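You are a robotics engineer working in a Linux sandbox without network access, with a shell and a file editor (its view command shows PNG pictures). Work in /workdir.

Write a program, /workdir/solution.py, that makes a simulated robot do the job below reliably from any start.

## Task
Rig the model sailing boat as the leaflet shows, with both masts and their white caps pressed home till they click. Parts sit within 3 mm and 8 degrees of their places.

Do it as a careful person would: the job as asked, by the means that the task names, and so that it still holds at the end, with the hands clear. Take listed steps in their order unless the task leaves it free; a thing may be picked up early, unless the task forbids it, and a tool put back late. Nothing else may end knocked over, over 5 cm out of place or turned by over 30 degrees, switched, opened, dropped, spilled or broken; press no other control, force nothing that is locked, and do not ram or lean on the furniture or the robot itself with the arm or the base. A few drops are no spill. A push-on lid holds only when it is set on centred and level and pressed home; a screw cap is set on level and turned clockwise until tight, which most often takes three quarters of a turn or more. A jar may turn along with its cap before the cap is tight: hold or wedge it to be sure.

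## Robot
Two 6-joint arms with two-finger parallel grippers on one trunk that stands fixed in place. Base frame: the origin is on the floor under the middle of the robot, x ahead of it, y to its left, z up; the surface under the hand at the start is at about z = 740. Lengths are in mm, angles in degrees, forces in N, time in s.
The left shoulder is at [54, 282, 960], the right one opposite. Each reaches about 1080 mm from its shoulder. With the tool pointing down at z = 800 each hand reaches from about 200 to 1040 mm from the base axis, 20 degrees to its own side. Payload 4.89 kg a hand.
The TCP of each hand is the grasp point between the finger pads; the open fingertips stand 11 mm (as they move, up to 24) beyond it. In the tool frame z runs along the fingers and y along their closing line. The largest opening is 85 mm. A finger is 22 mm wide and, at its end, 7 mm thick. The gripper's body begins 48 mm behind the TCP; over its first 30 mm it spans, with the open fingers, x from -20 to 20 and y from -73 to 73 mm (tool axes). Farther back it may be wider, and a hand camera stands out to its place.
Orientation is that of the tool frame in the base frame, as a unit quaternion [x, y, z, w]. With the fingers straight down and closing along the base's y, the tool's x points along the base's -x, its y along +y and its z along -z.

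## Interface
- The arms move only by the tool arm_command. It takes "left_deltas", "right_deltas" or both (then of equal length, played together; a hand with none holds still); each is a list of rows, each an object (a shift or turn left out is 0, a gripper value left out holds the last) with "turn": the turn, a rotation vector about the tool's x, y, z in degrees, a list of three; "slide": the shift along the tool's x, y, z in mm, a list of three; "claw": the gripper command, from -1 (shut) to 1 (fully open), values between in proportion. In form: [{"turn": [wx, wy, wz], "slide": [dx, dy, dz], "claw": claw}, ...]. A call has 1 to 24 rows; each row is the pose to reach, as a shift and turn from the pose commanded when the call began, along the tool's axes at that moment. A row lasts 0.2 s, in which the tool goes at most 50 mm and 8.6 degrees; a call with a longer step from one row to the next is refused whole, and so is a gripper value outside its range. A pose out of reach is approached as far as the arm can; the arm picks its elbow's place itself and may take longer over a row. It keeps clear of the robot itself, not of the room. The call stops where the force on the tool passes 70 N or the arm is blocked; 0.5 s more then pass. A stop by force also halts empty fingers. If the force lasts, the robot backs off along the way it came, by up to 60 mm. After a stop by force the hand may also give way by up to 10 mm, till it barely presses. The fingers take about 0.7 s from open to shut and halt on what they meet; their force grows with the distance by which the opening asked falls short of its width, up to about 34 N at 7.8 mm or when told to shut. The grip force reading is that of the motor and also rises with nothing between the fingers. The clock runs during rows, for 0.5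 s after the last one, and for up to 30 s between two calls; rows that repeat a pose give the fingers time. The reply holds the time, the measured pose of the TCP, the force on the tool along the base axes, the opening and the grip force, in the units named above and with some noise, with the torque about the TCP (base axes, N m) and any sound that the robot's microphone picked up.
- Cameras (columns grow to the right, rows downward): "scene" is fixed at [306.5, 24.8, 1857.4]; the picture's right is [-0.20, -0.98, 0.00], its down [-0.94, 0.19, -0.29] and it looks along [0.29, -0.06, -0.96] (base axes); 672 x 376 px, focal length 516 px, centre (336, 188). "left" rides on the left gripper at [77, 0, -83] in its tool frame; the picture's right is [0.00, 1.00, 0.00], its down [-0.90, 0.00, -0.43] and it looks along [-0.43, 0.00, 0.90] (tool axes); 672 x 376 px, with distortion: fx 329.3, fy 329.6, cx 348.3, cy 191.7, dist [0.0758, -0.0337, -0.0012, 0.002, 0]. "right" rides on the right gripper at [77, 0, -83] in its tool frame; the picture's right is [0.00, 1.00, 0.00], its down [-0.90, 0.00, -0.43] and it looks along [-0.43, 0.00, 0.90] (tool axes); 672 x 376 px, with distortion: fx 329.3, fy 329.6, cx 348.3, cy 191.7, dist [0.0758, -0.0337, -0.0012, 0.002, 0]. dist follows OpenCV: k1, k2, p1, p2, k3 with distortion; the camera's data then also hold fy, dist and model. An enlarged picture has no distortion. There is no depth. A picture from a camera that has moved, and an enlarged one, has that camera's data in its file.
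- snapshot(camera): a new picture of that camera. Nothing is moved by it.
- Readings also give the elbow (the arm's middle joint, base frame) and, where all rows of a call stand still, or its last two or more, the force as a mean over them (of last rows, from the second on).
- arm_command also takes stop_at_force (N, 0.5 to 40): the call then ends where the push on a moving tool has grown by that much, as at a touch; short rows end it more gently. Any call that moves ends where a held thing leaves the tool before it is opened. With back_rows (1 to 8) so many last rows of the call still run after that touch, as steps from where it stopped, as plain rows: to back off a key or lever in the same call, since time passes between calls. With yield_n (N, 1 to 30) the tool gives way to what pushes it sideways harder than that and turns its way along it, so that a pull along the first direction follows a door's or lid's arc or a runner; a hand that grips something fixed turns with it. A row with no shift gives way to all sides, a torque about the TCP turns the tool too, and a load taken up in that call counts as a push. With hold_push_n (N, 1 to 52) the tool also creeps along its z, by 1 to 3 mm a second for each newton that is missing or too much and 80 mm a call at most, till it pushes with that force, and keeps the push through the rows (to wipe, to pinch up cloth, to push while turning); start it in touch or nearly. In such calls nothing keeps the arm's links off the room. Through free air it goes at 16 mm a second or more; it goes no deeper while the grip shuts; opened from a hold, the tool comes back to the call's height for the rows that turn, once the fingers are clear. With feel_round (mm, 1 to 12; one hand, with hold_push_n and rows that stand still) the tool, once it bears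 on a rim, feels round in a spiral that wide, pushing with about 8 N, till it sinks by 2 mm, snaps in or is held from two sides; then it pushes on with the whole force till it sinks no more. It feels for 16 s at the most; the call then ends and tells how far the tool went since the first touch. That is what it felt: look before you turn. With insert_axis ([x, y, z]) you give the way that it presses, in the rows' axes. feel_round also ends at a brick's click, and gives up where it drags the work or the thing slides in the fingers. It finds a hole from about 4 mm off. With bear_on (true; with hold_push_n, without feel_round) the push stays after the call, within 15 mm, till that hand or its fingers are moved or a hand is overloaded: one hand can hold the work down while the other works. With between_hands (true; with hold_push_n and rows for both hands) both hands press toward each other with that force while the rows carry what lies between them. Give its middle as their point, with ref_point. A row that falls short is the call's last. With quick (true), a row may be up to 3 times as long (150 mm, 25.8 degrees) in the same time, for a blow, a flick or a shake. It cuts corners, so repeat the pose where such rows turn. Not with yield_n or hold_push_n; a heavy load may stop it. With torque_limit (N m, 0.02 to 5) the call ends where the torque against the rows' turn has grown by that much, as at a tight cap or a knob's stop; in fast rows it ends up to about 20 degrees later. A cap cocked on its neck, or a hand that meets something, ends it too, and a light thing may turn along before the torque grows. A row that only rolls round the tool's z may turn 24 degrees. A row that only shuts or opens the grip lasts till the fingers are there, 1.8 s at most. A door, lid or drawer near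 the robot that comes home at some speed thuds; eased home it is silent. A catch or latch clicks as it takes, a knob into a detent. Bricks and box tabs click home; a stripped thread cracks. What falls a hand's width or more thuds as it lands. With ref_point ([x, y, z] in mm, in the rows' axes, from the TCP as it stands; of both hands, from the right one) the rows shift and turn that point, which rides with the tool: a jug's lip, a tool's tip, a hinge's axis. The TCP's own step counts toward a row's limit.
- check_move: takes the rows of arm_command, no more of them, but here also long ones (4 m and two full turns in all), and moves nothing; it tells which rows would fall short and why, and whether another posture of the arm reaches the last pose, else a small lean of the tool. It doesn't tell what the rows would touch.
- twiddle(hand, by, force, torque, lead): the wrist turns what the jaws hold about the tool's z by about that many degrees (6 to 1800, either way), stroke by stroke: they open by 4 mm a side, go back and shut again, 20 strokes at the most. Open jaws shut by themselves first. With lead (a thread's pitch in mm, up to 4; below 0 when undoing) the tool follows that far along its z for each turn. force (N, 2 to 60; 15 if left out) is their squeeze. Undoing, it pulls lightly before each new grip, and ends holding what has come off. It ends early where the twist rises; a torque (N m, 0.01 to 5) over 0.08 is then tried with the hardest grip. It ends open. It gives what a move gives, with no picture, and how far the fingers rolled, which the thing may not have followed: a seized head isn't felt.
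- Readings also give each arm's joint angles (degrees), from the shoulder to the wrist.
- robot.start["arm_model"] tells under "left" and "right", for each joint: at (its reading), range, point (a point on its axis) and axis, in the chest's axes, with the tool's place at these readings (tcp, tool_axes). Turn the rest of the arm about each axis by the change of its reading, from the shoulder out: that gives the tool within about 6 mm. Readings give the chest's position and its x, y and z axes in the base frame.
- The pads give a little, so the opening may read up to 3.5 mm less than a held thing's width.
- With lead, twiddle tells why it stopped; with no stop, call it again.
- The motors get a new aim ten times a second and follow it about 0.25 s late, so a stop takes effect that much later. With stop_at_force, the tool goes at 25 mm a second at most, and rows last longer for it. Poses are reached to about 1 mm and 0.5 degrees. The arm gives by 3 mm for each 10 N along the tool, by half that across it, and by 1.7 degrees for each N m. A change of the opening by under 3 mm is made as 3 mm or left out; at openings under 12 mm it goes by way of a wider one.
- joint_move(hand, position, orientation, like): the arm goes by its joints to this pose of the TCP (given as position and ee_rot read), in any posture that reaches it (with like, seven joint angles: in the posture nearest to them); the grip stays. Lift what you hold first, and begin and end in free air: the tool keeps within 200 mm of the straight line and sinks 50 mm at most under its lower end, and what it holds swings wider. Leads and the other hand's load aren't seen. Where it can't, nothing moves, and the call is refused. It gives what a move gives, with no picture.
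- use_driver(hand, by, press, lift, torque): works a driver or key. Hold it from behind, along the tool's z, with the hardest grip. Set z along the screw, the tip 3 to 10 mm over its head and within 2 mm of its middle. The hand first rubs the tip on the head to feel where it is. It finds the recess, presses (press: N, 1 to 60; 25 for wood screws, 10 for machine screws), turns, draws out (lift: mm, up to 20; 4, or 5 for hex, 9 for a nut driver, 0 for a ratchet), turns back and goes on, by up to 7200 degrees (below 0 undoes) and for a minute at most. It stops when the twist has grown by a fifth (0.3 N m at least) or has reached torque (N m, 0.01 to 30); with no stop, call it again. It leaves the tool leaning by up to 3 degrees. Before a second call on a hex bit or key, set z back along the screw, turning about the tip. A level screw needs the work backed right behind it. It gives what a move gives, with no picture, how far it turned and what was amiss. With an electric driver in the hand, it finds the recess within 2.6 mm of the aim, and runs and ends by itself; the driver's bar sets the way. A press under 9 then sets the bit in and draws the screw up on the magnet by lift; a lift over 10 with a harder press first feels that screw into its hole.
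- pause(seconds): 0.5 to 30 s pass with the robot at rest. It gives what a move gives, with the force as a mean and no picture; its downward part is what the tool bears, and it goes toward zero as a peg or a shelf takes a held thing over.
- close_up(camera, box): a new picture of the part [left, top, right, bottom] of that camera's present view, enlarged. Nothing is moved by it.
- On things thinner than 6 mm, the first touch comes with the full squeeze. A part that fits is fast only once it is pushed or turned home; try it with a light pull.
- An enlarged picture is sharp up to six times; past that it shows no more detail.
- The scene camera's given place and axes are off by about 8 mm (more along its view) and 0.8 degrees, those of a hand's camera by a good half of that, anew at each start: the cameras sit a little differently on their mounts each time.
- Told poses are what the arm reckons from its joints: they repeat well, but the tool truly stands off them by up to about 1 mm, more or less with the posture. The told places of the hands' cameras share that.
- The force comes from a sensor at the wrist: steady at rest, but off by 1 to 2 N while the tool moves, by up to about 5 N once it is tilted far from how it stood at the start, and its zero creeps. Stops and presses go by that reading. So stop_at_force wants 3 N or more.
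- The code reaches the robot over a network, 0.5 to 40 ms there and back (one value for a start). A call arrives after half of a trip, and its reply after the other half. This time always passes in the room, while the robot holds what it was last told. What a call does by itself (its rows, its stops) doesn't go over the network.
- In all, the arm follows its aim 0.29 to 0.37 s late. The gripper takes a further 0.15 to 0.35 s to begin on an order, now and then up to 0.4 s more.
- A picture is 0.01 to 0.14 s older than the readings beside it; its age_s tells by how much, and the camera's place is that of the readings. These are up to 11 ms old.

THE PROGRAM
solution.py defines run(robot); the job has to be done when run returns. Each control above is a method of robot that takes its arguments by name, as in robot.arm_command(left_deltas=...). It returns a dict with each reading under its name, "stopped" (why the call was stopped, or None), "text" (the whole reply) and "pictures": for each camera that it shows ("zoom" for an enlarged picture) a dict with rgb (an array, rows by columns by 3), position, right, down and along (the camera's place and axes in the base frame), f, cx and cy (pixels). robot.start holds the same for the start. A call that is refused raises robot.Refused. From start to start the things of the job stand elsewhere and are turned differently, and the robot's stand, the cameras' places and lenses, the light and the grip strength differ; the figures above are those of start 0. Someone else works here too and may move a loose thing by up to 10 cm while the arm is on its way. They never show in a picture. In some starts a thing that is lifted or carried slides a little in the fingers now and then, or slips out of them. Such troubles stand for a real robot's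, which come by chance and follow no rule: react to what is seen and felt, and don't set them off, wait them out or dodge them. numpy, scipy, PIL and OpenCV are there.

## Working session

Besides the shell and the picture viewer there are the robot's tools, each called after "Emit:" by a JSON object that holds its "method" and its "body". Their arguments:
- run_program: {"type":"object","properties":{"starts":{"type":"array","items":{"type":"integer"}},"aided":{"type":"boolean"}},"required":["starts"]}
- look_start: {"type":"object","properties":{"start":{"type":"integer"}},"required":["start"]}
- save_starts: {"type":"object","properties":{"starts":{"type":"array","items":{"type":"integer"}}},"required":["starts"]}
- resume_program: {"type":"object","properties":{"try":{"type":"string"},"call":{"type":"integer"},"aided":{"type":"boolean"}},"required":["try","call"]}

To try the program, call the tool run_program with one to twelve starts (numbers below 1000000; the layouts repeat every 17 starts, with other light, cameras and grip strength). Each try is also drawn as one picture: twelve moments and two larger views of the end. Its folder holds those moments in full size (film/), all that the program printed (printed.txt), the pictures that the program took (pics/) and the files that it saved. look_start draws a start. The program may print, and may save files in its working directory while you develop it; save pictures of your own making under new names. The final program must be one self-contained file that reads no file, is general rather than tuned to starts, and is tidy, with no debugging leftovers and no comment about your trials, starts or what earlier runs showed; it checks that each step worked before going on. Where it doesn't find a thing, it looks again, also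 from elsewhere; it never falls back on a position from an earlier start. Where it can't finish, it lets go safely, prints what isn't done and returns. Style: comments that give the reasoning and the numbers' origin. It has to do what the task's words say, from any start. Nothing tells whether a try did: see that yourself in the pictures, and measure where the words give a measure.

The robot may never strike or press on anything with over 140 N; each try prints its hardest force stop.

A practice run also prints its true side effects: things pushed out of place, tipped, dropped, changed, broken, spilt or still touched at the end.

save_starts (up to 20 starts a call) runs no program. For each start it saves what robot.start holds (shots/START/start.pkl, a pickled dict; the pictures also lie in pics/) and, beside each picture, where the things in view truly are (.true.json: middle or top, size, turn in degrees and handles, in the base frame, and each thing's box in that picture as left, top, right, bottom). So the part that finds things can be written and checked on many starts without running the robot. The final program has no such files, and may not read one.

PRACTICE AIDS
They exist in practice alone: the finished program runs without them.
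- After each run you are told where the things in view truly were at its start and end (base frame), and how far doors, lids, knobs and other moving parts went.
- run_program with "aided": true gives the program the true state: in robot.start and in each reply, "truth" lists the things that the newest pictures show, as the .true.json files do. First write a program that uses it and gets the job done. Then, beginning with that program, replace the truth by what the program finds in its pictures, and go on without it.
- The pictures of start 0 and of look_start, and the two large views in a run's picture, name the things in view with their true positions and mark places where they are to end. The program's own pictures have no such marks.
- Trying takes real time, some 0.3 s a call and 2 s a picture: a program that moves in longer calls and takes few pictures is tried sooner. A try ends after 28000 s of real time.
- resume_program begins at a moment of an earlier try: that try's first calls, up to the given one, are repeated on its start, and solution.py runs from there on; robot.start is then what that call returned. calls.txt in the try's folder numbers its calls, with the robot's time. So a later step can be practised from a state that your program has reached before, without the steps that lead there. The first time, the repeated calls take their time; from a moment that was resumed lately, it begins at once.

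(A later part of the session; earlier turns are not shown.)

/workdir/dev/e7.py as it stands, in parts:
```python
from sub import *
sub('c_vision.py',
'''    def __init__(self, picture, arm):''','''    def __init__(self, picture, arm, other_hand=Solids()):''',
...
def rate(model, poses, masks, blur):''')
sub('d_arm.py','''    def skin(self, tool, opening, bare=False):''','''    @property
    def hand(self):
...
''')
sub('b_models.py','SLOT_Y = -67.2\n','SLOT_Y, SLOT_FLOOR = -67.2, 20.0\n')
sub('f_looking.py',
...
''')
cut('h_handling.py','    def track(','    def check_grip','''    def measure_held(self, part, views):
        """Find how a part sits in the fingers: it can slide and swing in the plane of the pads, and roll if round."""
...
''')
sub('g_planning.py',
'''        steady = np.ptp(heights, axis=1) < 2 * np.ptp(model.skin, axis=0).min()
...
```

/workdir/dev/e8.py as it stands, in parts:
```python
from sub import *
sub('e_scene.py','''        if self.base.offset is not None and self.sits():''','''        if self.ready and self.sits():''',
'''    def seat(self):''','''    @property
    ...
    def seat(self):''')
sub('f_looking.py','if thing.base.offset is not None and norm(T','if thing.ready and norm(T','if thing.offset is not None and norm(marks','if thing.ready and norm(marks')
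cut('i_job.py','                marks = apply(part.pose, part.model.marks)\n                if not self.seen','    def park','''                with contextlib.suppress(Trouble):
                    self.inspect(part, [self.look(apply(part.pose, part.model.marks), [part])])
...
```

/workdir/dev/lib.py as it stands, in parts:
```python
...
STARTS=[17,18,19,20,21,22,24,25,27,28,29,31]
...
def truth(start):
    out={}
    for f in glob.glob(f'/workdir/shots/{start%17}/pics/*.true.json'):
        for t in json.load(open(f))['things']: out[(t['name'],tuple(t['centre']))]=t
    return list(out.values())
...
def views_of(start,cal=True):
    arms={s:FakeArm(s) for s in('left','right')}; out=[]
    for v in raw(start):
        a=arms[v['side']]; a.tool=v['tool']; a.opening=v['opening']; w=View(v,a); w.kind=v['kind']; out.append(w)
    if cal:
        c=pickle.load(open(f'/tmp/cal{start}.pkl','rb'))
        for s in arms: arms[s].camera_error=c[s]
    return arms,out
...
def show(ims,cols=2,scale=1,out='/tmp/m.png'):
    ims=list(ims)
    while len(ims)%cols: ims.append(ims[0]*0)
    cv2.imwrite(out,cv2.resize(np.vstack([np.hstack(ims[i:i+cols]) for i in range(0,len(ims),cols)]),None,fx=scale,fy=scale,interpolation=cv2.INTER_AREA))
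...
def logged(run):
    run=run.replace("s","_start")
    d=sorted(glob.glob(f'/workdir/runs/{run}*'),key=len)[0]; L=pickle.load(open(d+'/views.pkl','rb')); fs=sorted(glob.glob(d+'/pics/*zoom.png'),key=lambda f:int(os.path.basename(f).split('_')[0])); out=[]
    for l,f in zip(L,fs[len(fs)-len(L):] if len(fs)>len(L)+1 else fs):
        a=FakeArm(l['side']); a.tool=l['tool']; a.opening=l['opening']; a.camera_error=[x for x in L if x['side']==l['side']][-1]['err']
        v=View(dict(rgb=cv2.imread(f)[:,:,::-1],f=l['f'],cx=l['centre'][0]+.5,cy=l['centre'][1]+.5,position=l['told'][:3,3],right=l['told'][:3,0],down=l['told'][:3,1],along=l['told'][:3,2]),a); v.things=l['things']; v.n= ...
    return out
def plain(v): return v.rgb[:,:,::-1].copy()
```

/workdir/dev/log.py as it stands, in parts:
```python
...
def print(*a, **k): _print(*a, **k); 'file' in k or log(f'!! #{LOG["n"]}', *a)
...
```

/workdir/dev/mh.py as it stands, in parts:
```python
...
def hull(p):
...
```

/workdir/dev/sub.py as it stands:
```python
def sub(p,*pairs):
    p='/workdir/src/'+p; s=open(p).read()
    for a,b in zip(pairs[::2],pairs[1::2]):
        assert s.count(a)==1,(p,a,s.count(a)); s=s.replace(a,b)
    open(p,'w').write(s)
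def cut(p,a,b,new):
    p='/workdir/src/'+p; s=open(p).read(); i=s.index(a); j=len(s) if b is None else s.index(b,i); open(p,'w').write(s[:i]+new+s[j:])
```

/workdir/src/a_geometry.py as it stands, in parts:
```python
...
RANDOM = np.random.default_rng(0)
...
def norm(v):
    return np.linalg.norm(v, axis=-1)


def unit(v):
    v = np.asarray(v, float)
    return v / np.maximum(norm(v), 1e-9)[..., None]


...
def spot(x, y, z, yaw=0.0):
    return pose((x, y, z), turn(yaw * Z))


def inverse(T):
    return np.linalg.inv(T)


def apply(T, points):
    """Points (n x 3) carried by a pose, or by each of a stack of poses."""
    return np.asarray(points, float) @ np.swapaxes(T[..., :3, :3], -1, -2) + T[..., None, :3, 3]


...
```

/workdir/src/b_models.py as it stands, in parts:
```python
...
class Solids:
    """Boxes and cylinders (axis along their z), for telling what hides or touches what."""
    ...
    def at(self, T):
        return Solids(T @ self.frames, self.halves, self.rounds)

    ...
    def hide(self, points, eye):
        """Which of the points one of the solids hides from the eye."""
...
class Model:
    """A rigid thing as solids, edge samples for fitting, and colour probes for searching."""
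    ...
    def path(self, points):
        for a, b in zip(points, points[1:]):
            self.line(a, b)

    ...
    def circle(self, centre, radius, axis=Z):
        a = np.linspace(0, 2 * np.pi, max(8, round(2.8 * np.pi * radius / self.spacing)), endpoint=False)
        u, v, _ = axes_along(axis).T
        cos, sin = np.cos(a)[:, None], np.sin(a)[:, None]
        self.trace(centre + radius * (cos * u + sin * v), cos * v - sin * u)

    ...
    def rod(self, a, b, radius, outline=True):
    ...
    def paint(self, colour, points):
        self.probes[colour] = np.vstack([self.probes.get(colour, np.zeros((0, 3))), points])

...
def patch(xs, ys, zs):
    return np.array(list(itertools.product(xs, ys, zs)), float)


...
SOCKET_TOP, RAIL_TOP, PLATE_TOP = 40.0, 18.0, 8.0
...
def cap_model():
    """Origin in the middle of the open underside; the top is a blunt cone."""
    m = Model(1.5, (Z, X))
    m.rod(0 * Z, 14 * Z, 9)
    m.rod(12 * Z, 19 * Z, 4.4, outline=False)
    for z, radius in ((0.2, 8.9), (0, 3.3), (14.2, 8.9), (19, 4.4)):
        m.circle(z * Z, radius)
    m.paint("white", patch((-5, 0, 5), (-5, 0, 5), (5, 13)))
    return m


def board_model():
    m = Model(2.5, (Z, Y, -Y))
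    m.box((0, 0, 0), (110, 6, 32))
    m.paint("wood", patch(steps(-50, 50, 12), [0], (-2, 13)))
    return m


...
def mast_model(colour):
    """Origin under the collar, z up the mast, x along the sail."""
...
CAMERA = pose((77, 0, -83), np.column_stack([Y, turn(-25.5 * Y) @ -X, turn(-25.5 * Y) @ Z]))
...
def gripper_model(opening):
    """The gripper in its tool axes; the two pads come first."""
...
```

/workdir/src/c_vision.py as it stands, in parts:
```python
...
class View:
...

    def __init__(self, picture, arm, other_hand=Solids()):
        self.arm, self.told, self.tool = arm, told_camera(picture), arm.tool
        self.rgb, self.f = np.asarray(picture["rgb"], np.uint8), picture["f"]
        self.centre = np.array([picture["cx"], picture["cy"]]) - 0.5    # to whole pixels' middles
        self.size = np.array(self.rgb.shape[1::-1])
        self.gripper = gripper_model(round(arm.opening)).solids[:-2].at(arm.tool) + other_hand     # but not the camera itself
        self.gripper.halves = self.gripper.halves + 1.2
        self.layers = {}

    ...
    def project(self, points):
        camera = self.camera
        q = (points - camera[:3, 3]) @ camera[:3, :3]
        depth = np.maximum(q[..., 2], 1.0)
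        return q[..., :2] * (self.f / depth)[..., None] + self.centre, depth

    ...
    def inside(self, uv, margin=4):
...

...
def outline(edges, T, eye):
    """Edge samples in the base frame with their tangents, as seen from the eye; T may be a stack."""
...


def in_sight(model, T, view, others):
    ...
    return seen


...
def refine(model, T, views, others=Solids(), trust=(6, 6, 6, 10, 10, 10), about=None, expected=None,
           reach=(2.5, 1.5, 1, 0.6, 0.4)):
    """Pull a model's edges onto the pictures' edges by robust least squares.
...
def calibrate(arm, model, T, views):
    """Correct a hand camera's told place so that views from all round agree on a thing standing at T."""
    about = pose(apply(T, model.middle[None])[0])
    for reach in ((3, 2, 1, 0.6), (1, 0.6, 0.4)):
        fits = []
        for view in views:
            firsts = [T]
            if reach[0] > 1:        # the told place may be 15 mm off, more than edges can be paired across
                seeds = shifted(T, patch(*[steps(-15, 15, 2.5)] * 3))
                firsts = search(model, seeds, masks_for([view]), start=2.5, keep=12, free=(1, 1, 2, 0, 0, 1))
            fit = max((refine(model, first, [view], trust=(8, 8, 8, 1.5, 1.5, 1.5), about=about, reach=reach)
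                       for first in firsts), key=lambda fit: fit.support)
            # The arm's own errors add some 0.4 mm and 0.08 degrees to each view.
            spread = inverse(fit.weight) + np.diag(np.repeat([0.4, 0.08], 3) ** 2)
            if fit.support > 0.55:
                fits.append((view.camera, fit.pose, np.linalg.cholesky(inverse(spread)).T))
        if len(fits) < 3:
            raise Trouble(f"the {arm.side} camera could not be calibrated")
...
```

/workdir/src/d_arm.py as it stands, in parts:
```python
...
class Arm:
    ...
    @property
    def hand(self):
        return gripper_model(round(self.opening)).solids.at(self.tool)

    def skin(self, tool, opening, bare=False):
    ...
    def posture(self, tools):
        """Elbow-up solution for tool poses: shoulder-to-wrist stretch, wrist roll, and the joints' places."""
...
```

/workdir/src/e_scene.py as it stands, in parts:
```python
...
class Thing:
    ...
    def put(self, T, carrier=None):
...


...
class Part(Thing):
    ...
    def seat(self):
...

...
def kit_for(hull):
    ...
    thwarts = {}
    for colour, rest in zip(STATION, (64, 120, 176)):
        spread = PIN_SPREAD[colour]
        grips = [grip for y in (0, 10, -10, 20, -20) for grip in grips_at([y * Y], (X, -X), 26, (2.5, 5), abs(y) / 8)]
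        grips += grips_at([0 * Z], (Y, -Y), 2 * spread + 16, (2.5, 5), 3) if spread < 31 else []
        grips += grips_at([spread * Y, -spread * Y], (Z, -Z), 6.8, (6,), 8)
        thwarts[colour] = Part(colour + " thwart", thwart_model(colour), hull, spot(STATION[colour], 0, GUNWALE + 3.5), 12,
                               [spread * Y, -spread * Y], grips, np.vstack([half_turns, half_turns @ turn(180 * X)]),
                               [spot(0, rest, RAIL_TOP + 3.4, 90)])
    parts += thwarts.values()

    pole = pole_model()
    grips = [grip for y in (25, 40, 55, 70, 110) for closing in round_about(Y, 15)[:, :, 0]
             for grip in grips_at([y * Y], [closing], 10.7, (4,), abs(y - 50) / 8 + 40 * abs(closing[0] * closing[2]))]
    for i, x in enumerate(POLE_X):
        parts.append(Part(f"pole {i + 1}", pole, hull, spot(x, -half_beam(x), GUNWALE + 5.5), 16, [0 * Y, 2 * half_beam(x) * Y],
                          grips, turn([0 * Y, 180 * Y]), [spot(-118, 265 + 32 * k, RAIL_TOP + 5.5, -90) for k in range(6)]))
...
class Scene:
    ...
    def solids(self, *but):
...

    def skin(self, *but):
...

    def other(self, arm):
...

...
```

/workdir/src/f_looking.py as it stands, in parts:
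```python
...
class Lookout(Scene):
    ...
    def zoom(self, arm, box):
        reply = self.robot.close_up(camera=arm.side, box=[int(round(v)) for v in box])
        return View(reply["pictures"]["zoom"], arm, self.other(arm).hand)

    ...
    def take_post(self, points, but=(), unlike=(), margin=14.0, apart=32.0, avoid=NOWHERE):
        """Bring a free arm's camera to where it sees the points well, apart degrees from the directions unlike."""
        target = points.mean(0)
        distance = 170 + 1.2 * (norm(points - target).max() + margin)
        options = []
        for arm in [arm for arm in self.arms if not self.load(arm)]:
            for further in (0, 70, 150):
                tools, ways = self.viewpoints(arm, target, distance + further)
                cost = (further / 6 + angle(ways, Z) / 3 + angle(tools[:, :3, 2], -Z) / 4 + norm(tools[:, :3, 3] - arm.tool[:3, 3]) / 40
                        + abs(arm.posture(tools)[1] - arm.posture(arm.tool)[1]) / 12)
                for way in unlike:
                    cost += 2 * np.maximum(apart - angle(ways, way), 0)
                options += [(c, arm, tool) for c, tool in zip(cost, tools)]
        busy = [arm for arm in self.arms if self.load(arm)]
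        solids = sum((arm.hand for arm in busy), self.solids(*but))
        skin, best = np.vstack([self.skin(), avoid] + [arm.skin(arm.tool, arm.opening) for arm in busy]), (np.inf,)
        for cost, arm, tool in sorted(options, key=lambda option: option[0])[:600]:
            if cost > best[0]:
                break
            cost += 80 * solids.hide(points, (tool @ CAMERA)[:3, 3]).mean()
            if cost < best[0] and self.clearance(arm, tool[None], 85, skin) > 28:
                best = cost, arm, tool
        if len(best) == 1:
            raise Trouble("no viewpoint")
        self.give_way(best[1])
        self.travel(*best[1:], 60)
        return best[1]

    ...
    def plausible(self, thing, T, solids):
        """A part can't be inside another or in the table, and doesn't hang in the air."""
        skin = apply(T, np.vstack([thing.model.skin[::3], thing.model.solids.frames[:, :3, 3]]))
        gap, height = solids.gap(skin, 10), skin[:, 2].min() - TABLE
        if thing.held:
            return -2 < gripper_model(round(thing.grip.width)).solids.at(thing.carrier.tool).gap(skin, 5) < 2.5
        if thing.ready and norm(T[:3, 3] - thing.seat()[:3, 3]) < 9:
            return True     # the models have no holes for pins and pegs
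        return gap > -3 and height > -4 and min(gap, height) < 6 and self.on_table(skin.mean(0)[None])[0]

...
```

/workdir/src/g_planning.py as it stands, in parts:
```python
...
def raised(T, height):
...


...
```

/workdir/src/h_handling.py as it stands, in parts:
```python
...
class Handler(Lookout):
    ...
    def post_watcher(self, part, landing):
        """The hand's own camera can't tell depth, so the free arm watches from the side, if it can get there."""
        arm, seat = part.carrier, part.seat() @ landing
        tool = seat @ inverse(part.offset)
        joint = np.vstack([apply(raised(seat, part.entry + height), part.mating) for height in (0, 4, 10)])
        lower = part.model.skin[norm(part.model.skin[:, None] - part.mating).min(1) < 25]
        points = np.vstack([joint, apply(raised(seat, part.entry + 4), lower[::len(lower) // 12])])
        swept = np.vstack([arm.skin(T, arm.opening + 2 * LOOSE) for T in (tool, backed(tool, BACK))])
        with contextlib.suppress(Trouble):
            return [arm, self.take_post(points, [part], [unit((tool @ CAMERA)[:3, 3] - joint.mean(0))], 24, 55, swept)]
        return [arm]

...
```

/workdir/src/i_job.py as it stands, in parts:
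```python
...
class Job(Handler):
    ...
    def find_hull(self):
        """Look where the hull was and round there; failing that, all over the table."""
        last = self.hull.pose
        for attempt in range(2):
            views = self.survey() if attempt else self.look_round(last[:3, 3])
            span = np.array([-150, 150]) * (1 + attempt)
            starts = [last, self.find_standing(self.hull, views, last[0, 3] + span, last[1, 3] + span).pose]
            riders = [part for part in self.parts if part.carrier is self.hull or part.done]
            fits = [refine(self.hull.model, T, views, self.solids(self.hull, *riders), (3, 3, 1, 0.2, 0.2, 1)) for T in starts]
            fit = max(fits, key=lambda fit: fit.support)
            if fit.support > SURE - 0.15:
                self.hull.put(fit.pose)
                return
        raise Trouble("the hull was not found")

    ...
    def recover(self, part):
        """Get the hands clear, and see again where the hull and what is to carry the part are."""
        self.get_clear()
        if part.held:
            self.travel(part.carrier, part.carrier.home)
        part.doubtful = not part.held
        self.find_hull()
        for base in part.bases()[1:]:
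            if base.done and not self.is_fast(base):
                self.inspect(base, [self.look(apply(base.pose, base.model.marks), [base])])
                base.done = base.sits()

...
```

View /workdir/runs/020_start19/film.png

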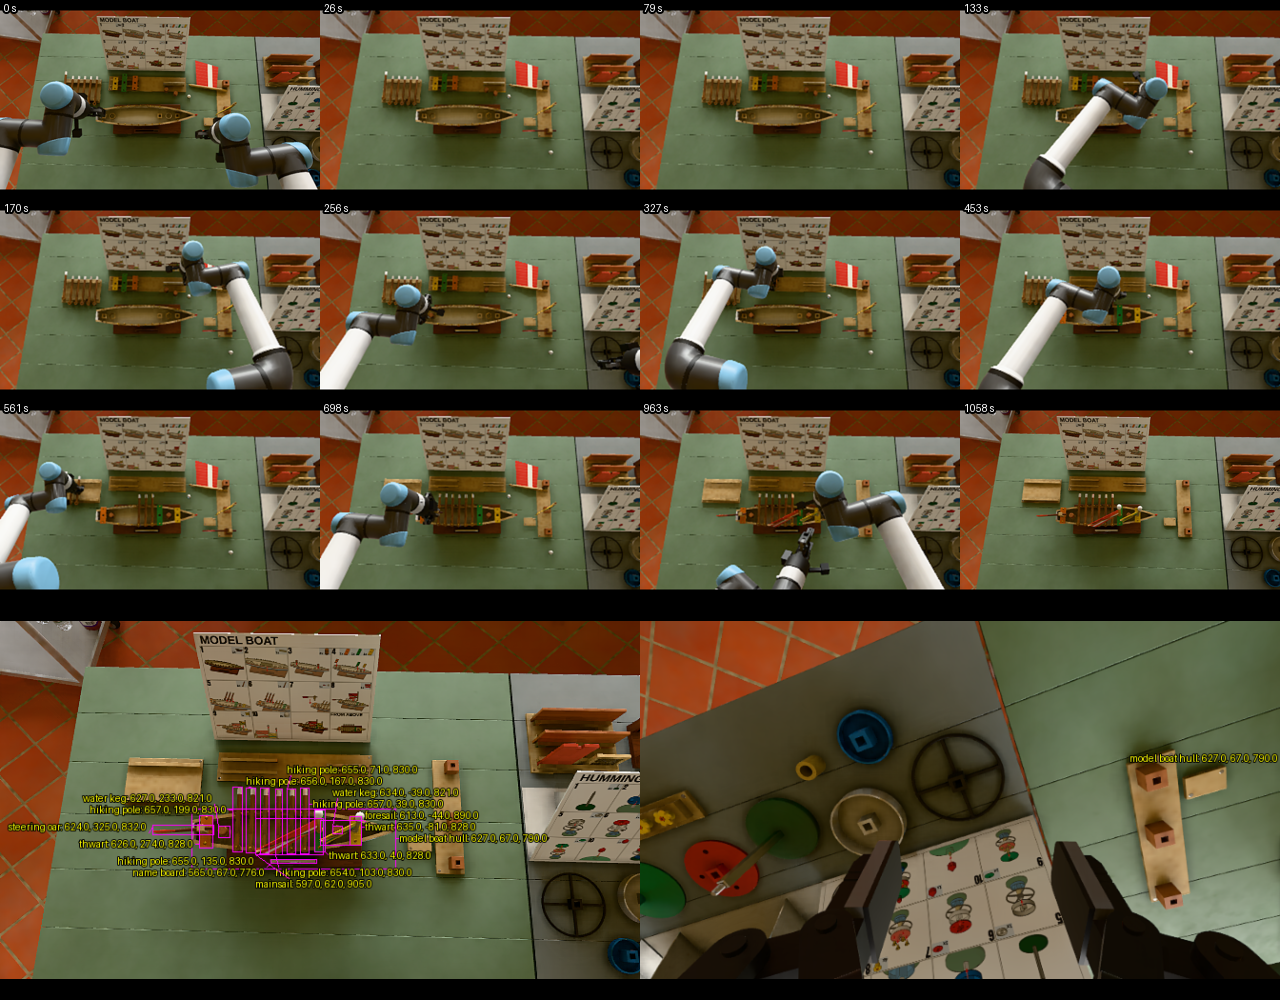

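```bash
cd /workdir/dev; export OMP_NUM_THREADS=1; grep -n "cap" ../runs/020_start17/log.txt | cut -c1-170 | head -24; cat > t15.py <<'E'
from lib import *
V=logged('020s19'); m=cap_model(); mm=mast_model('red')
def crop(v,T,ims,r=32):
    u,d=v.project(apply(T,[9*Z])[0]); s=r*v.f/d
    M=np.array([[168/s,0,168-u[0]*168/s],[0,168/s,168-u[1]*168/s]])
    im=cv2.warpAffine(plain(v),M,(336,336),flags=cv2.INTER_CUBIC)
    for mod,TT in ims:
        e=mod.edges[in_sight(mod,TT,v,Solids())]
        for p in v.project(outline(e,TT,v.eye)[0])[0]: cv2.circle(im,tuple(((M@np.r_[p,1])*16).astype(int)),14,(255,0,255),-1,cv2.LINE_AA,4)
    return im
out=[]
for n in (190,192,193,195,197,198,199,200):
    t=V[min(n,199)].things; T=t["mainsail's cap"]; out.append(crop(V[n],T,[(m,T),(mm,t['mainsail'])]))
for n in (37,41,42,45):
    out.append(cv2.resize(plain(V[n]),(336,188))); out[-1]=np.vstack([out[-1],np.zeros((148,336,3),np.uint8)])
show(out,4,1)
E
python3 t15.py
```

```text
21:  cand mainsail's cap v0-19  []  0.1s
22:  cand mainsail's cap v0-19 any [0.73 0.67 0.66] [ 682.8 -231.5  755.1] yaw 131.0 tilt 180.0 1.6s
23:  cand foresail's cap v0-19  []  0.1s
24:  cand foresail's cap v0-19 any [0.67 0.67 0.67] [ 468.1 -291.3  740.3] yaw -77.0 tilt 0.0 1.4s
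31:  cand mainsail's cap v38-39  [0.68 0.68] [ 683.5 -230.6  755. ] yaw -143.8 tilt 180.0 0.3s
32:  cand mainsail's cap v38-39 any [0.68 0.68 0.67] [ 683.5 -230.6  755. ] yaw 113.2 tilt 180.0 1.4s
33:  cand foresail's cap v40-41  [0.69] [ 468.7 -291.1  740.3] yaw -49.9 tilt 0.0 0.3s
34:  cand foresail's cap v40-41 any [0.7  0.7  0.69] [ 468.7 -291.1  740.3] yaw -52.9 tilt 0.0 1.4s
194:!! #464 advance: no way was found to grip the mainsail's cap
197:  cand mainsail's cap v242-243  []  0.4s
198:  cand mainsail's cap v242-243 any [0.66 0.66 0.66] [ 682.9 -231.8  740.4] yaw -174.2 tilt 0.0 1.5s
199: plan mainsail's cap cost 0 0s right pt [0. 0. 8.] w18 c0 tilt 0  right pt [0. 0. 8.] w18 c0 tilt 0
200:  cand mainsail's cap v244-244  [0.72] [ 682.6 -231.8  741. ] yaw -163.8 tilt 0.0 0.2s
201: picked mainsail's cap #555 o17.6
208:  cand mainsail's cap v254-255  [0.65] [580.4 -79.9 997.4] yaw -42.5 tilt 1.5 0.4s
209:  cand mainsail's cap v254-255 any [0.65 0.71 0.36] [580.3 -79.9 997.4] yaw -12.3 tilt 1.8 1.0s
210:  inspect mainsail's cap v252+ REFOUND 0.60/0.50 [ 0.1  0.2  0.4  1.8 -0.1  0.2] True clicked
211:== mainsail's cap done=True call 583 t=1085
212: plan foresail's cap cost 0 0s right pt [0. 0. 8.] w18 c0 tilt 0  right pt [0. 0. 8.] w18 c0 tilt 0
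213:  cand foresail's cap v256-256  [0.74 0.74] [ 467.8 -292.1  740.8] yaw -41.6 tilt 0.0 0.2s
214: picked foresail's cap #588 o17.6
221:  cand foresail's cap v266-267  [0.65 0.65] [ 580.2 -165.3  967.8] yaw -159.6 tilt 0.0 0.4s
222:  cand foresail's cap v266-267 any [0.65 0.46 0.37] [ 580.2 -165.3  967.8] yaw -160.7 tilt 0.0 1.0s
223:  inspect foresail's cap v264+ REFOUND 0.55/0.38 [0.4 0.  0.  0.4 0.2 1.3] True clicked
```

View /tmp/m.png

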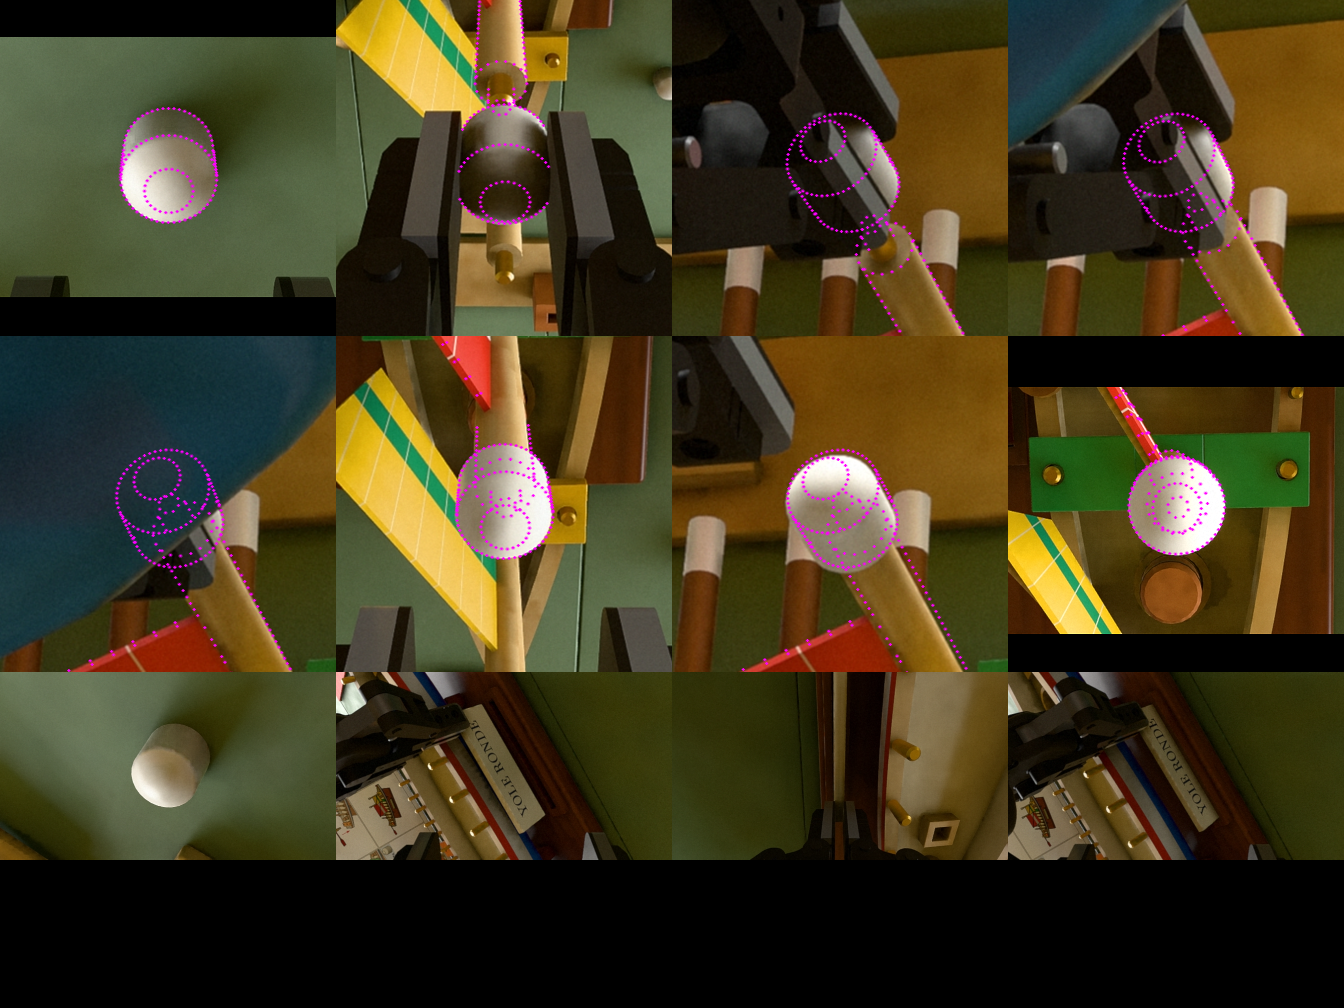

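```bash
cd /workdir/dev; export OMP_NUM_THREADS=1; cat > t16.py <<'E'
from lib import *
out=[]
for run in ('020s17','020s19'):
    V=logged(run); T=V[38].things['name board']; got={}
    for v in V:
        T=v.things.get('name board',T)
        q=apply(inverse(T),[v.eye])[0]; u,d=v.project(T[:3,3]); s=np.sign(q[1]); score=abs(q[1])/norm(q)*v.f/d
        if v.inside(u,40) and d>50 and not v.gripper.hide(T[None,:3,3],v.eye)[0] and (v.n<38) and score>got.get(s,(0,))[0]: got[s]=(score,v,T)
    for s,(sc,v,T) in sorted(got.items()):
        c=apply(T,[(s*60,s*3,20),(-s*60,s*3,20),(-s*60,s*3,-20),(s*60,s*3,-20)])
        H=cv2.getPerspectiveTransform(v.project(c)[0].astype('f4'),np.float32([[0,0],[360,0],[360,120],[0,120]]))
        out.append(cv2.warpPerspective(plain(v),H,(360,120))); print(run,s,v.n,round(sc,2))
show(out,2,1)
E
python3 t16.py
```

```text
020s17 -1.0 23 0.71
020s19 -1.0 33 0.76
```

View /tmp/m.png

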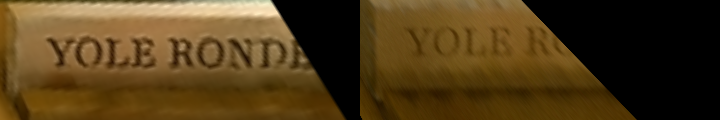

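```bash
cd /workdir/dev; export OMP_NUM_THREADS=1; cat > t16.py <<'E'
from lib import *
out=[]
for st in STARTS:
    V=views_of(st)[1] if os.path.exists(f'/tmp/cal{st}.pkl') else views_of(st,False)[1]
    t=[t for t in truth(st) if t['name']=='name board'][0]; T=spot(*t['centre'],t['yaw']); got={}
    hy=[t for t in truth(st) if 'hull' in t['name']][0]['yaw']
    for v in V:
        q=apply(inverse(T),[v.eye])[0]; u,d=v.project(T[:3,3]); s=np.sign(q[1]); score=abs(q[1])/norm(q)*v.f/d
        if v.inside(u,50) and d>50 and not v.gripper.hide(T[None,:3,3],v.eye)[0] and score>got.get(s,(0,))[0]: got[s]=(score,v,T)
    for s in (-1,1):
        if s not in got: out.append(np.zeros((80,240,3),np.uint8)); continue
        sc,v,T=got[s]
        c=apply(T,[(s*60,s*3,20),(-s*60,s*3,20),(-s*60,s*3,-20),(s*60,s*3,-20)])
        H=cv2.getPerspectiveTransform(v.project(c)[0].astype('f4'),np.float32([[0,0],[240,0],[240,80],[0,80]]))
        im=cv2.warpPerspective(plain(v),H,(240,80)); cv2.putText(im,f'{st%17} {s} y{t["yaw"]:.0f} h{hy:.0f}',(2,76),0,.45,(0,0,255),1); out.append(im)
show(out,4,1)
E
python3 t16.py
```

```text
(no output)
```

View /tmp/m.png

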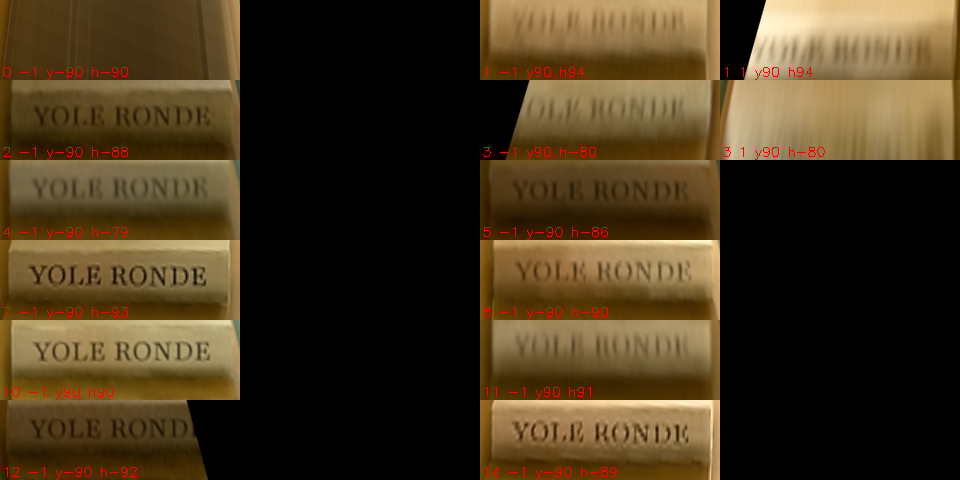

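```bash
cd /workdir/dev; cat > e9.py <<'E'
from sub import *
cut('b_models.py','    for z, radius in ((0.2, 8.9)','def board_model','''    for z, radius in ((0.2, 8.9), (0, 3.3), (14.2, 8.9)):
        m.circle(z * Z, radius)
    m.spacing = 6                       # the top shows only in outline
    m.circle(19 * Z, 4.4)
    m.paint("white", np.vstack([patch((-5, 0, 5), (-5, 0, 5), (4, 11)), patch((-2, 0, 2), (-2, 0, 2), [17])]))
    return m


''')
sub('d_arm.py','''    def hand(self):
        return gripper_model(round(self.opening)).solids.at(self.tool)
''','''    def body(self):
        """The gripper and the links from the elbow on."""
        links = Model(1e3)
        for a, b in itertools.pairwise(self.posture(self.tool)[2]):
            links.rod(a - 45 * unit(b - a), b + 45 * unit(b - a), 46, outline=False)
        return gripper_model(round(self.opening)).solids.at(self.tool) + links.solids
''')
sub('f_looking.py','self.other(arm).hand','self.other(arm).body','arm.hand for arm in busy','arm.body for arm in busy',
'height > -4 and','height > -3 and')
sub('c_vision.py','other_hand=Solids()','other_arm=Solids()','+ other_hand ','+ other_arm ')
cut('h_handling.py','        arm, seat = part.carrier, part.seat() @ landing\n        tool = seat','        swept =','''        arm, tool = part.carrier, part.seat() @ landing @ inverse(part.offset)
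        joint = apply(raised(part.pose, np.array([0, -4, -9])), part.mating).reshape(-1, 3)
        lower = RANDOM.permutation(part.model.skin[norm(part.model.skin[:, None] - part.mating).min(1) < 20])[:30]
        points = np.vstack([joint] * 4 + [apply(part.pose, lower)])
''')
sub('h_handling.py','[unit((tool @ CAMERA)[:3, 3] - joint.mean(0))], 24, 55, swept)','[unit((arm.tool @ CAMERA)[:3, 3] - joint.mean(0))], 24, 50, swept)')
sub('f_looking.py','cost += 80 * solids.hide','cost += 110 * solids.hide')
cut('i_job.py','            riders = [part for','            fit = max(fits','''            fits = []
            for T in starts:
                self.hull.put(T)        # with all that sits on it
                fits.append(refine(self.hull.model, T, views, self.solids(self.hull), (3, 3, 1, 0.2, 0.2, 1)))
            self.hull.put(last)
''')
sub('g_planning.py','''        if part.held:
            self.picks[:] = np.inf''','''        self.places[..., 1:] += 15 * (len(part.twins) <= 4)      # best the same way round as it lay in the kit
        if part.held:
            self.picks[:] = np.inf''')
sub('e_scene.py','[spot(0, rest, RAIL_TOP + 3.4, 90)]','[spot(0, rest, RAIL_TOP + 3.4, -90)]')
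E
python3 e9.py; ./b.sh run3
```

```text
lint [] 2253
```

Emit:
{"method": "run_program", "body": {"starts": [18,20,21,22,24,25]}}

```text
start 18: the program ran to its end; ended at 2096 s after 993 calls; force stops 0; side effects: none; picture: runs/021_start18/film.png
truly, at the start (base frame, mm): model boat hull middle [908.0, -16.0, 790.0], turned 94.0 degrees; hiking pole middle [751.0, -453.0, 763.0], turned 88.0 degrees; hiking pole middle [733.0, -418.0, 763.0], turned 90.0 degrees; hiking pole middle [733.0, -386.0, 763.0], turned 90.0 degrees; hiking pole middle [733.0, -354.0, 763.0], turned 90.0 degrees; hiking pole middle [733.0, -322.0, 763.0], turned 90.0 degrees; hiking pole middle [733.0, -290.0, 763.0], turned 90.0 degrees; thwart middle [687.0, -200.0, 761.0], turned 89.0 degrees; thwart middle [685.0, -145.0, 761.0], turned 90.0 degrees; thwart middle [685.0, -89.0, 761.0], turned 90.0 degrees; water keg middle [780.0, -146.0, 758.0], turned 173.0 degrees; water keg middle [763.0, 247.0, 758.0], turned -26.0 degrees; name board middle [685.0, 115.0, 764.0], turned 90.0 degrees; steering oar middle [930.0, 334.0, 782.0], turned 90.0 degrees; mainsail middle [595.0, 287.0, 746.0], turned -38.0 degrees; foresail middle [732.0, 414.0, 776.0], turned -171.0 degrees
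truly, at the end (base frame, mm): model boat hull middle [821.0, 49.0, 790.0], turned 98.0 degrees; hiking pole middle [806.0, -86.0, 830.0], turned 98.0 degrees; hiking pole middle [804.0, -52.0, 830.0], turned 97.0 degrees; hiking pole middle [802.0, -20.0, 830.0], turned 97.0 degrees; hiking pole middle [798.0, 10.0, 830.0], turned 97.0 degrees; hiking pole middle [793.0, 43.0, 830.0], turned 97.0 degrees; hiking pole middle [787.0, 74.0, 830.0], turned 97.0 degrees; thwart middle [797.0, 196.0, 828.0], turned 97.0 degrees; thwart middle [808.0, 111.0, 828.0], turned 97.0 degrees; thwart middle [843.0, -157.0, 828.0], turned 98.0 degrees; water keg middle [802.0, 155.0, 821.0], turned 100.0 degrees; water keg middle [839.0, -117.0, 821.0], turned -12.0 degrees; name board middle [685.0, 115.0, 764.0], turned 90.0 degrees; steering oar middle [850.0, -208.0, 832.0], turned 98.0 degrees; mainsail middle [850.0, 57.0, 905.0], turned 97.0 degrees; foresail middle [825.0, 162.0, 890.0], turned 99.0 degrees
advance: the name board's place is out of reach or blocked
advance: the name board's place is out of reach or blocked
advance: the name board's place is out of reach or blocked
advance: the name board's place is out of reach or blocked
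advance: the name board's place is out of reach or blocked
advance: the name board's place is out of reach or blocked
advance: the name board's place is out of reach or blocked
advance: the name board's place is out of reach or blocked
advance: the name board's place is out of reach or blocked
advance: the name board's place is out of reach or blocked
advance: the fingers met something on their way to the steering oar
advance: the fingers met something on their way to the steering oar
advance: the fingers met something on their way to the steering oar
advance: the fingers met something on their way to the steering oar
advance: the left arm was stopped on its way
advance: the left arm was stopped on its way
Not done: name board

start 20: the program ran to its end; ended at 1175 s after 551 calls; force stops 0; side effects: wyole pole4 is still touched; picture: runs/021_start20/film.png
truly, at the start (base frame, mm): model boat hull middle [916.0, -92.0, 790.0], turned -80.0 degrees; hiking pole middle [685.0, -508.0, 763.0], turned 93.0 degrees; hiking pole middle [683.0, -468.0, 763.0], turned 90.0 degrees; hiking pole middle [683.0, -436.0, 763.0], turned 90.0 degrees; hiking pole middle [683.0, -404.0, 763.0], turned 90.0 degrees; hiking pole middle [683.0, -372.0, 763.0], turned 90.0 degrees; hiking pole middle [683.0, -340.0, 763.0], turned 90.0 degrees; thwart middle [637.0, -239.0, 761.0], turned 88.0 degrees; thwart middle [635.0, -195.0, 761.0], turned 90.0 degrees; thwart middle [633.0, -134.0, 761.0], turned 89.0 degrees; water keg middle [769.0, 146.0, 758.0], turned 6.0 degrees; water keg middle [733.0, -294.0, 758.0], turned -23.0 degrees; name board middle [635.0, 65.0, 764.0], turned 90.0 degrees; steering oar middle [880.0, 284.0, 782.0], turned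 90.0 degrees; mainsail middle [667.0, 273.0, 851.0], turned 90.0 degrees; foresail middle [794.0, 295.0, 837.0], turned 90.0 degrees
truly, at the end (base frame, mm): model boat hull middle [851.0, -131.0, 790.0], turned -83.0 degrees; hiking pole middle [685.0, -508.0, 763.0], turned 93.0 degrees; hiking pole middle [683.0, -468.0, 763.0], turned 90.0 degrees; hiking pole middle [683.0, -436.0, 763.0], turned 90.0 degrees; hiking pole middle [879.0, -124.0, 830.0], turned -83.0 degrees; hiking pole middle [884.0, -156.0, 830.0], turned -83.0 degrees; thwart middle [874.0, -278.0, 828.0], turned -83.0 degrees; thwart middle [864.0, -194.0, 828.0], turned 96.0 degrees; thwart middle [832.0, 73.0, 828.0], turned -83.0 degrees; water keg middle [869.0, -236.0, 821.0], turned -39.0 degrees; water keg middle [837.0, 34.0, 821.0], turned 76.0 degrees; name board middle [790.0, -137.0, 776.0], turned 97.0 degrees; steering oar middle [880.0, 284.0, 782.0], turned 90.0 degrees; mainsail middle [667.0, 273.0, 851.0], turned 90.0 degrees; foresail middle [794.0, 295.0, 837.0], turned 90.0 degrees; masthead cap middle [552.0, 315.0, 749.0], turned -130.0 degrees
advance: the fingers missed the name board
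advance: the hull is not where it was
advance: the right arm was stopped on its way
advance: the hull is not where it was
advance: the hull is not where it was
advance: the hull is not where it was
advance: the hull is not where it was
advance: the hull is not where it was
advance: the hull is not where it was
advance: the hull is not where it was
advance: the hull is not where it was
advance: the hull is not where it was
put_by: no way was found to grip the pole 3
put_by: no way was found to grip the pole 3
put_by: no way was found to grip the pole 3
put_by: no way was found to grip the pole 3
put_by: no way was found to grip the pole 3
put_by: no way was found to grip the pole 3
Not done: pole 3, pole 4, pole 5, pole 6, steering oar, mainsail, foresail, mainsail's cap, foresail's cap

start 21: the program ran to its end; ended at 1044 s after 562 calls; force stops 0; side effects: none; picture: runs/021_start21/film.png
truly, at the start (base frame, mm): model boat hull middle [527.0, 206.0, 790.0], turned -79.0 degrees; hiking pole middle [788.0, 507.0, 763.0], turned -87.0 degrees; hiking pole middle [766.0, 468.0, 763.0], turned -90.0 degrees; hiking pole middle [766.0, 436.0, 763.0], turned -90.0 degrees; hiking pole middle [766.0, 404.0, 763.0], turned -90.0 degrees; hiking pole middle [766.0, 372.0, 763.0], turned -90.0 degrees; hiking pole middle [766.0, 340.0, 763.0], turned -90.0 degrees; thwart middle [815.0, 251.0, 761.0], turned -90.0 degrees; thwart middle [815.0, 195.0, 761.0], turned -90.0 degrees; thwart middle [817.0, 152.0, 761.0], turned -91.0 degrees; water keg middle [897.0, 352.0, 758.0], turned 106.0 degrees; water keg middle [818.0, 89.0, 766.0], turned 180.0 degrees; name board middle [815.0, -65.0, 764.0], turned -90.0 degrees; steering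 oar middle [570.0, -284.0, 782.0], turned -90.0 degrees; mainsail middle [888.0, -252.0, 746.0], turned -62.0 degrees; foresail middle [481.0, -140.0, 746.0], turned 0.0 degrees
truly, at the end (base frame, mm): model boat hull middle [527.0, 206.0, 790.0], turned -79.0 degrees; hiking pole middle [534.0, 342.0, 830.0], turned -78.0 degrees; hiking pole middle [537.0, 308.0, 830.0], turned -79.0 degrees; hiking pole middle [542.0, 278.0, 830.0], turned -78.0 degrees; hiking pole middle [548.0, 246.0, 830.0], turned -79.0 degrees; hiking pole middle [554.0, 215.0, 830.0], turned -78.0 degrees; hiking pole middle [563.0, 184.0, 830.0], turned -78.0 degrees; thwart middle [561.0, 62.0, 828.0], turned -79.0 degrees; thwart middle [544.0, 144.0, 828.0], turned -78.0 degrees; thwart middle [490.0, 410.0, 828.0], turned -79.0 degrees; water keg middle [499.0, 370.0, 821.0], turned -148.0 degrees; water keg middle [553.0, 102.0, 821.0], turned -142.0 degrees; name board middle [466.0, 195.0, 776.0], turned -79.0 degrees; steering oar middle [480.0, 460.0, 832.0], turned -79.0 degrees; mainsail middle [498.0, 195.0, 905.0], turned -78.0 degrees; perch ring middle [478.0, -623.0, 750.0], turned -90.0 degrees
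The boat is rigged.

start 22: the program ran to its end; ended at 1369 s after 689 calls; force stops 0; side effects: none; picture: runs/021_start22/film.png
truly, at the start (base frame, mm): model boat hull middle [610.0, 68.0, 790.0], turned -86.0 degrees; hiking pole middle [771.0, 504.0, 763.0], turned -89.0 degrees; hiking pole middle [766.0, 468.0, 763.0], turned -90.0 degrees; hiking pole middle [766.0, 436.0, 763.0], turned -90.0 degrees; hiking pole middle [766.0, 404.0, 763.0], turned -90.0 degrees; hiking pole middle [766.0, 372.0, 763.0], turned -90.0 degrees; hiking pole middle [766.0, 340.0, 763.0], turned -90.0 degrees; thwart middle [813.0, 248.0, 761.0], turned -85.0 degrees; thwart middle [814.0, 187.0, 761.0], turned -90.0 degrees; thwart middle [813.0, 116.0, 759.0], turned -90.0 degrees; water keg middle [960.0, -175.0, 758.0], turned -39.0 degrees; water keg middle [868.0, 41.0, 758.0], turned -104.0 degrees; name board middle [815.0, -65.0, 764.0], turned -90.0 degrees; steering oar middle [570.0, -284.0, 782.0], turned -90.0 degrees; mainsail middle [783.0, -273.0, 851.0], turned -90.0 degrees; foresail middle [656.0, -295.0, 837.0], turned -90.0 degrees
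truly, at the end (base frame, mm): model boat hull middle [610.0, 68.0, 790.0], turned -86.0 degrees; hiking pole middle [635.0, 201.0, 830.0], turned -86.0 degrees; hiking pole middle [635.0, 169.0, 830.0], turned -87.0 degrees; hiking pole middle [635.0, 137.0, 830.0], turned -87.0 degrees; hiking pole middle [636.0, 105.0, 830.0], turned -86.0 degrees; hiking pole middle [639.0, 73.0, 830.0], turned -87.0 degrees; hiking pole middle [643.0, 41.0, 830.0], turned -87.0 degrees; thwart middle [625.0, -80.0, 828.0], turned -87.0 degrees; thwart middle [619.0, 4.0, 828.0], turned -86.0 degrees; thwart middle [603.0, 275.0, 828.0], turned 94.0 degrees; water keg middle [604.0, 234.0, 821.0], turned -1.0 degrees; water keg middle [622.0, -38.0, 821.0], turned 53.0 degrees; name board middle [549.0, 66.0, 776.0], turned -86.0 degrees; steering oar middle [600.0, 326.0, 832.0], turned -86.0 degrees; mainsail middle [581.0, 62.0, 905.0], turned -87.0 degrees; foresail middle [600.0, -44.0, 890.0], turned -87.0 degrees
advance: the name board slipped out of the fingers
advance: no way was found to grip the name board
advance: the left arm was stopped on its way
advance: the fingers met something on their way to the forward keg
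advance: the right arm was stopped on its way
The boat is rigged.

start 24: the program ran to its end; ended at 902 s after 421 calls; force stops 13, the hardest at 70 N; side effects: wyole keg2 is still touched; picture: runs/021_start24/film.png
truly, at the start (base frame, mm): model boat hull middle [657.0, -71.0, 790.0], turned -93.0 degrees; hiking pole middle [836.0, 353.0, 763.0], turned -88.0 degrees; hiking pole middle [816.0, 318.0, 763.0], turned -90.0 degrees; hiking pole middle [816.0, 286.0, 763.0], turned -90.0 degrees; hiking pole middle [816.0, 254.0, 763.0], turned -90.0 degrees; hiking pole middle [816.0, 222.0, 763.0], turned -90.0 degrees; hiking pole middle [816.0, 190.0, 763.0], turned -90.0 degrees; thwart middle [865.0, 101.0, 761.0], turned -90.0 degrees; thwart middle [865.0, 45.0, 761.0], turned -90.0 degrees; thwart middle [865.0, -11.0, 761.0], turned -90.0 degrees; water keg middle [780.0, -26.0, 758.0], turned -51.0 degrees; water keg middle [879.0, -350.0, 758.0], turned -87.0 degrees; name board middle [865.0, -215.0, 764.0], turned -90.0 degrees; steering oar middle [620.0, -434.0, 782.0], turned -90.0 degrees; mainsail middle [871.0, -524.0, 776.0], turned 49.0 degrees; foresail middle [679.0, -437.0, 761.0], turned 10.0 degrees
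truly, at the end (base frame, mm): model boat hull middle [657.0, -72.0, 790.0], turned -93.0 degrees; hiking pole middle [836.0, 353.0, 763.0], turned -88.0 degrees; hiking pole middle [816.0, 318.0, 763.0], turned -90.0 degrees; hiking pole middle [816.0, 286.0, 763.0], turned -90.0 degrees; hiking pole middle [816.0, 254.0, 763.0], turned -90.0 degrees; hiking pole middle [816.0, 222.0, 763.0], turned -90.0 degrees; hiking pole middle [816.0, 190.0, 763.0], turned -90.0 degrees; thwart middle [865.0, 101.0, 761.0], turned -90.0 degrees; thwart middle [865.0, 45.0, 761.0], turned -90.0 degrees; thwart middle [865.0, -11.0, 761.0], turned -90.0 degrees; water keg middle [780.0, -26.0, 758.0], turned -51.0 degrees; water keg middle [381.0, -561.0, 1149.0], turned -119.0 degrees; name board middle [596.0, -67.0, 776.0], turned -93.0 degrees; steering oar middle [620.0, -434.0, 782.0], turned -90.0 degrees; foresail middle [679.0, -437.0, 761.0], turned 10.0 degrees; masthead cap middle [790.0, -247.0, 749.0], turned -55.0 degrees
advance: the fingers missed the name board
advance: the aft keg does not go into its place
advance: the hull is not where it was
advance: the aft keg does not go into its place
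advance: the aft keg does not go into its place
recover: the right arm was stopped on its way
advance: the aft keg does not go into its place
advance: no way was found to grip the aft keg
advance: no way was found to grip the aft keg
advance: no way was found to grip the aft keg
advance: no way was found to grip the aft keg
advance: no way was found to grip the aft keg
put_by: no way was found to grip the aft keg
put_by: no way was found to grip the aft keg
put_by: no way was found to grip the aft keg
put_by: no way was found to grip the aft keg
put_by: no way was found to grip the aft keg
put_by: no way was found to grip the aft keg
Not done: aft keg, forward keg, orange thwart, green thwart, yellow thwart, pole 1, pole 2, pole 3, pole 4, pole 5, pole 6, steering oar, mainsail, foresail, mainsail's cap, foresail's cap

start 25: the program ran to its end; ended at 897 s after 405 calls; force stops 5, the hardest at 70 N; side effects: wyole keg2 is still touched; picture: runs/021_start25/film.png
truly, at the start (base frame, mm): model boat hull middle [575.0, 84.0, 790.0], turned -90.0 degrees; hiking pole middle [716.0, 500.0, 763.0], turned -90.0 degrees; hiking pole middle [716.0, 468.0, 763.0], turned -90.0 degrees; hiking pole middle [716.0, 436.0, 763.0], turned -90.0 degrees; hiking pole middle [716.0, 404.0, 763.0], turned -90.0 degrees; hiking pole middle [716.0, 372.0, 763.0], turned -90.0 degrees; hiking pole middle [716.0, 340.0, 763.0], turned -90.0 degrees; thwart middle [765.0, 251.0, 761.0], turned -90.0 degrees; thwart middle [765.0, 195.0, 761.0], turned -90.0 degrees; thwart middle [765.0, 139.0, 761.0], turned -90.0 degrees; water keg middle [685.0, -52.0, 751.0], turned 91.0 degrees; water keg middle [678.0, -241.0, 758.0], turned 1.0 degrees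; name board middle [765.0, -65.0, 764.0], turned -90.0 degrees; steering oar middle [520.0, -284.0, 782.0], turned -90.0 degrees; mainsail middle [851.0, -246.0, 749.0], turned 155.0 degrees; foresail middle [634.0, -463.0, 746.0], turned 134.0 degrees
truly, at the end (base frame, mm): model boat hull middle [574.0, 78.0, 790.0], turned -90.0 degrees; hiking pole middle [716.0, 500.0, 763.0], turned -90.0 degrees; hiking pole middle [716.0, 468.0, 763.0], turned -90.0 degrees; hiking pole middle [716.0, 436.0, 763.0], turned -90.0 degrees; hiking pole middle [716.0, 404.0, 763.0], turned -90.0 degrees; hiking pole middle [716.0, 372.0, 763.0], turned -90.0 degrees; hiking pole middle [716.0, 340.0, 763.0], turned -90.0 degrees; thwart middle [765.0, 251.0, 761.0], turned -90.0 degrees; thwart middle [765.0, 195.0, 761.0], turned -90.0 degrees; thwart middle [765.0, 139.0, 761.0], turned -90.0 degrees; water keg middle [685.0, -52.0, 751.0], turned 91.0 degrees; water keg middle [380.0, -560.0, 1146.0], turned -47.0 degrees; name board middle [512.0, 78.0, 776.0], turned -90.0 degrees; steering oar middle [520.0, -284.0, 782.0], turned -90.0 degrees; mainsail middle [851.0, -246.0, 749.0], turned 155.0 degrees; foresail middle [634.0, -463.0, 746.0], turned 134.0 degrees
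advance: the aft keg does not go into its place
advance: the hull is not where it was
advance: the hull is not where it was
advance: the aft keg does not go into its place
advance: no way was found to grip the aft keg
advance: no way was found to grip the aft keg
advance: no way was found to grip the aft keg
advance: no way was found to grip the aft keg
advance: no way was found to grip the aft keg
advance: no way was found to grip the aft keg
put_by: no way was found to grip the aft keg
put_by: no way was found to grip the aft keg
put_by: no way was found to grip the aft keg
put_by: no way was found to grip the aft keg
put_by: no way was found to grip the aft keg
put_by: no way was found to grip the aft keg
Not done: aft keg, forward keg, orange thwart, green thwart, yellow thwart, pole 1, pole 2, pole 3, pole 4, pole 5, pole 6, steering oar, mainsail, foresail, mainsail's cap, foresail's cap
```

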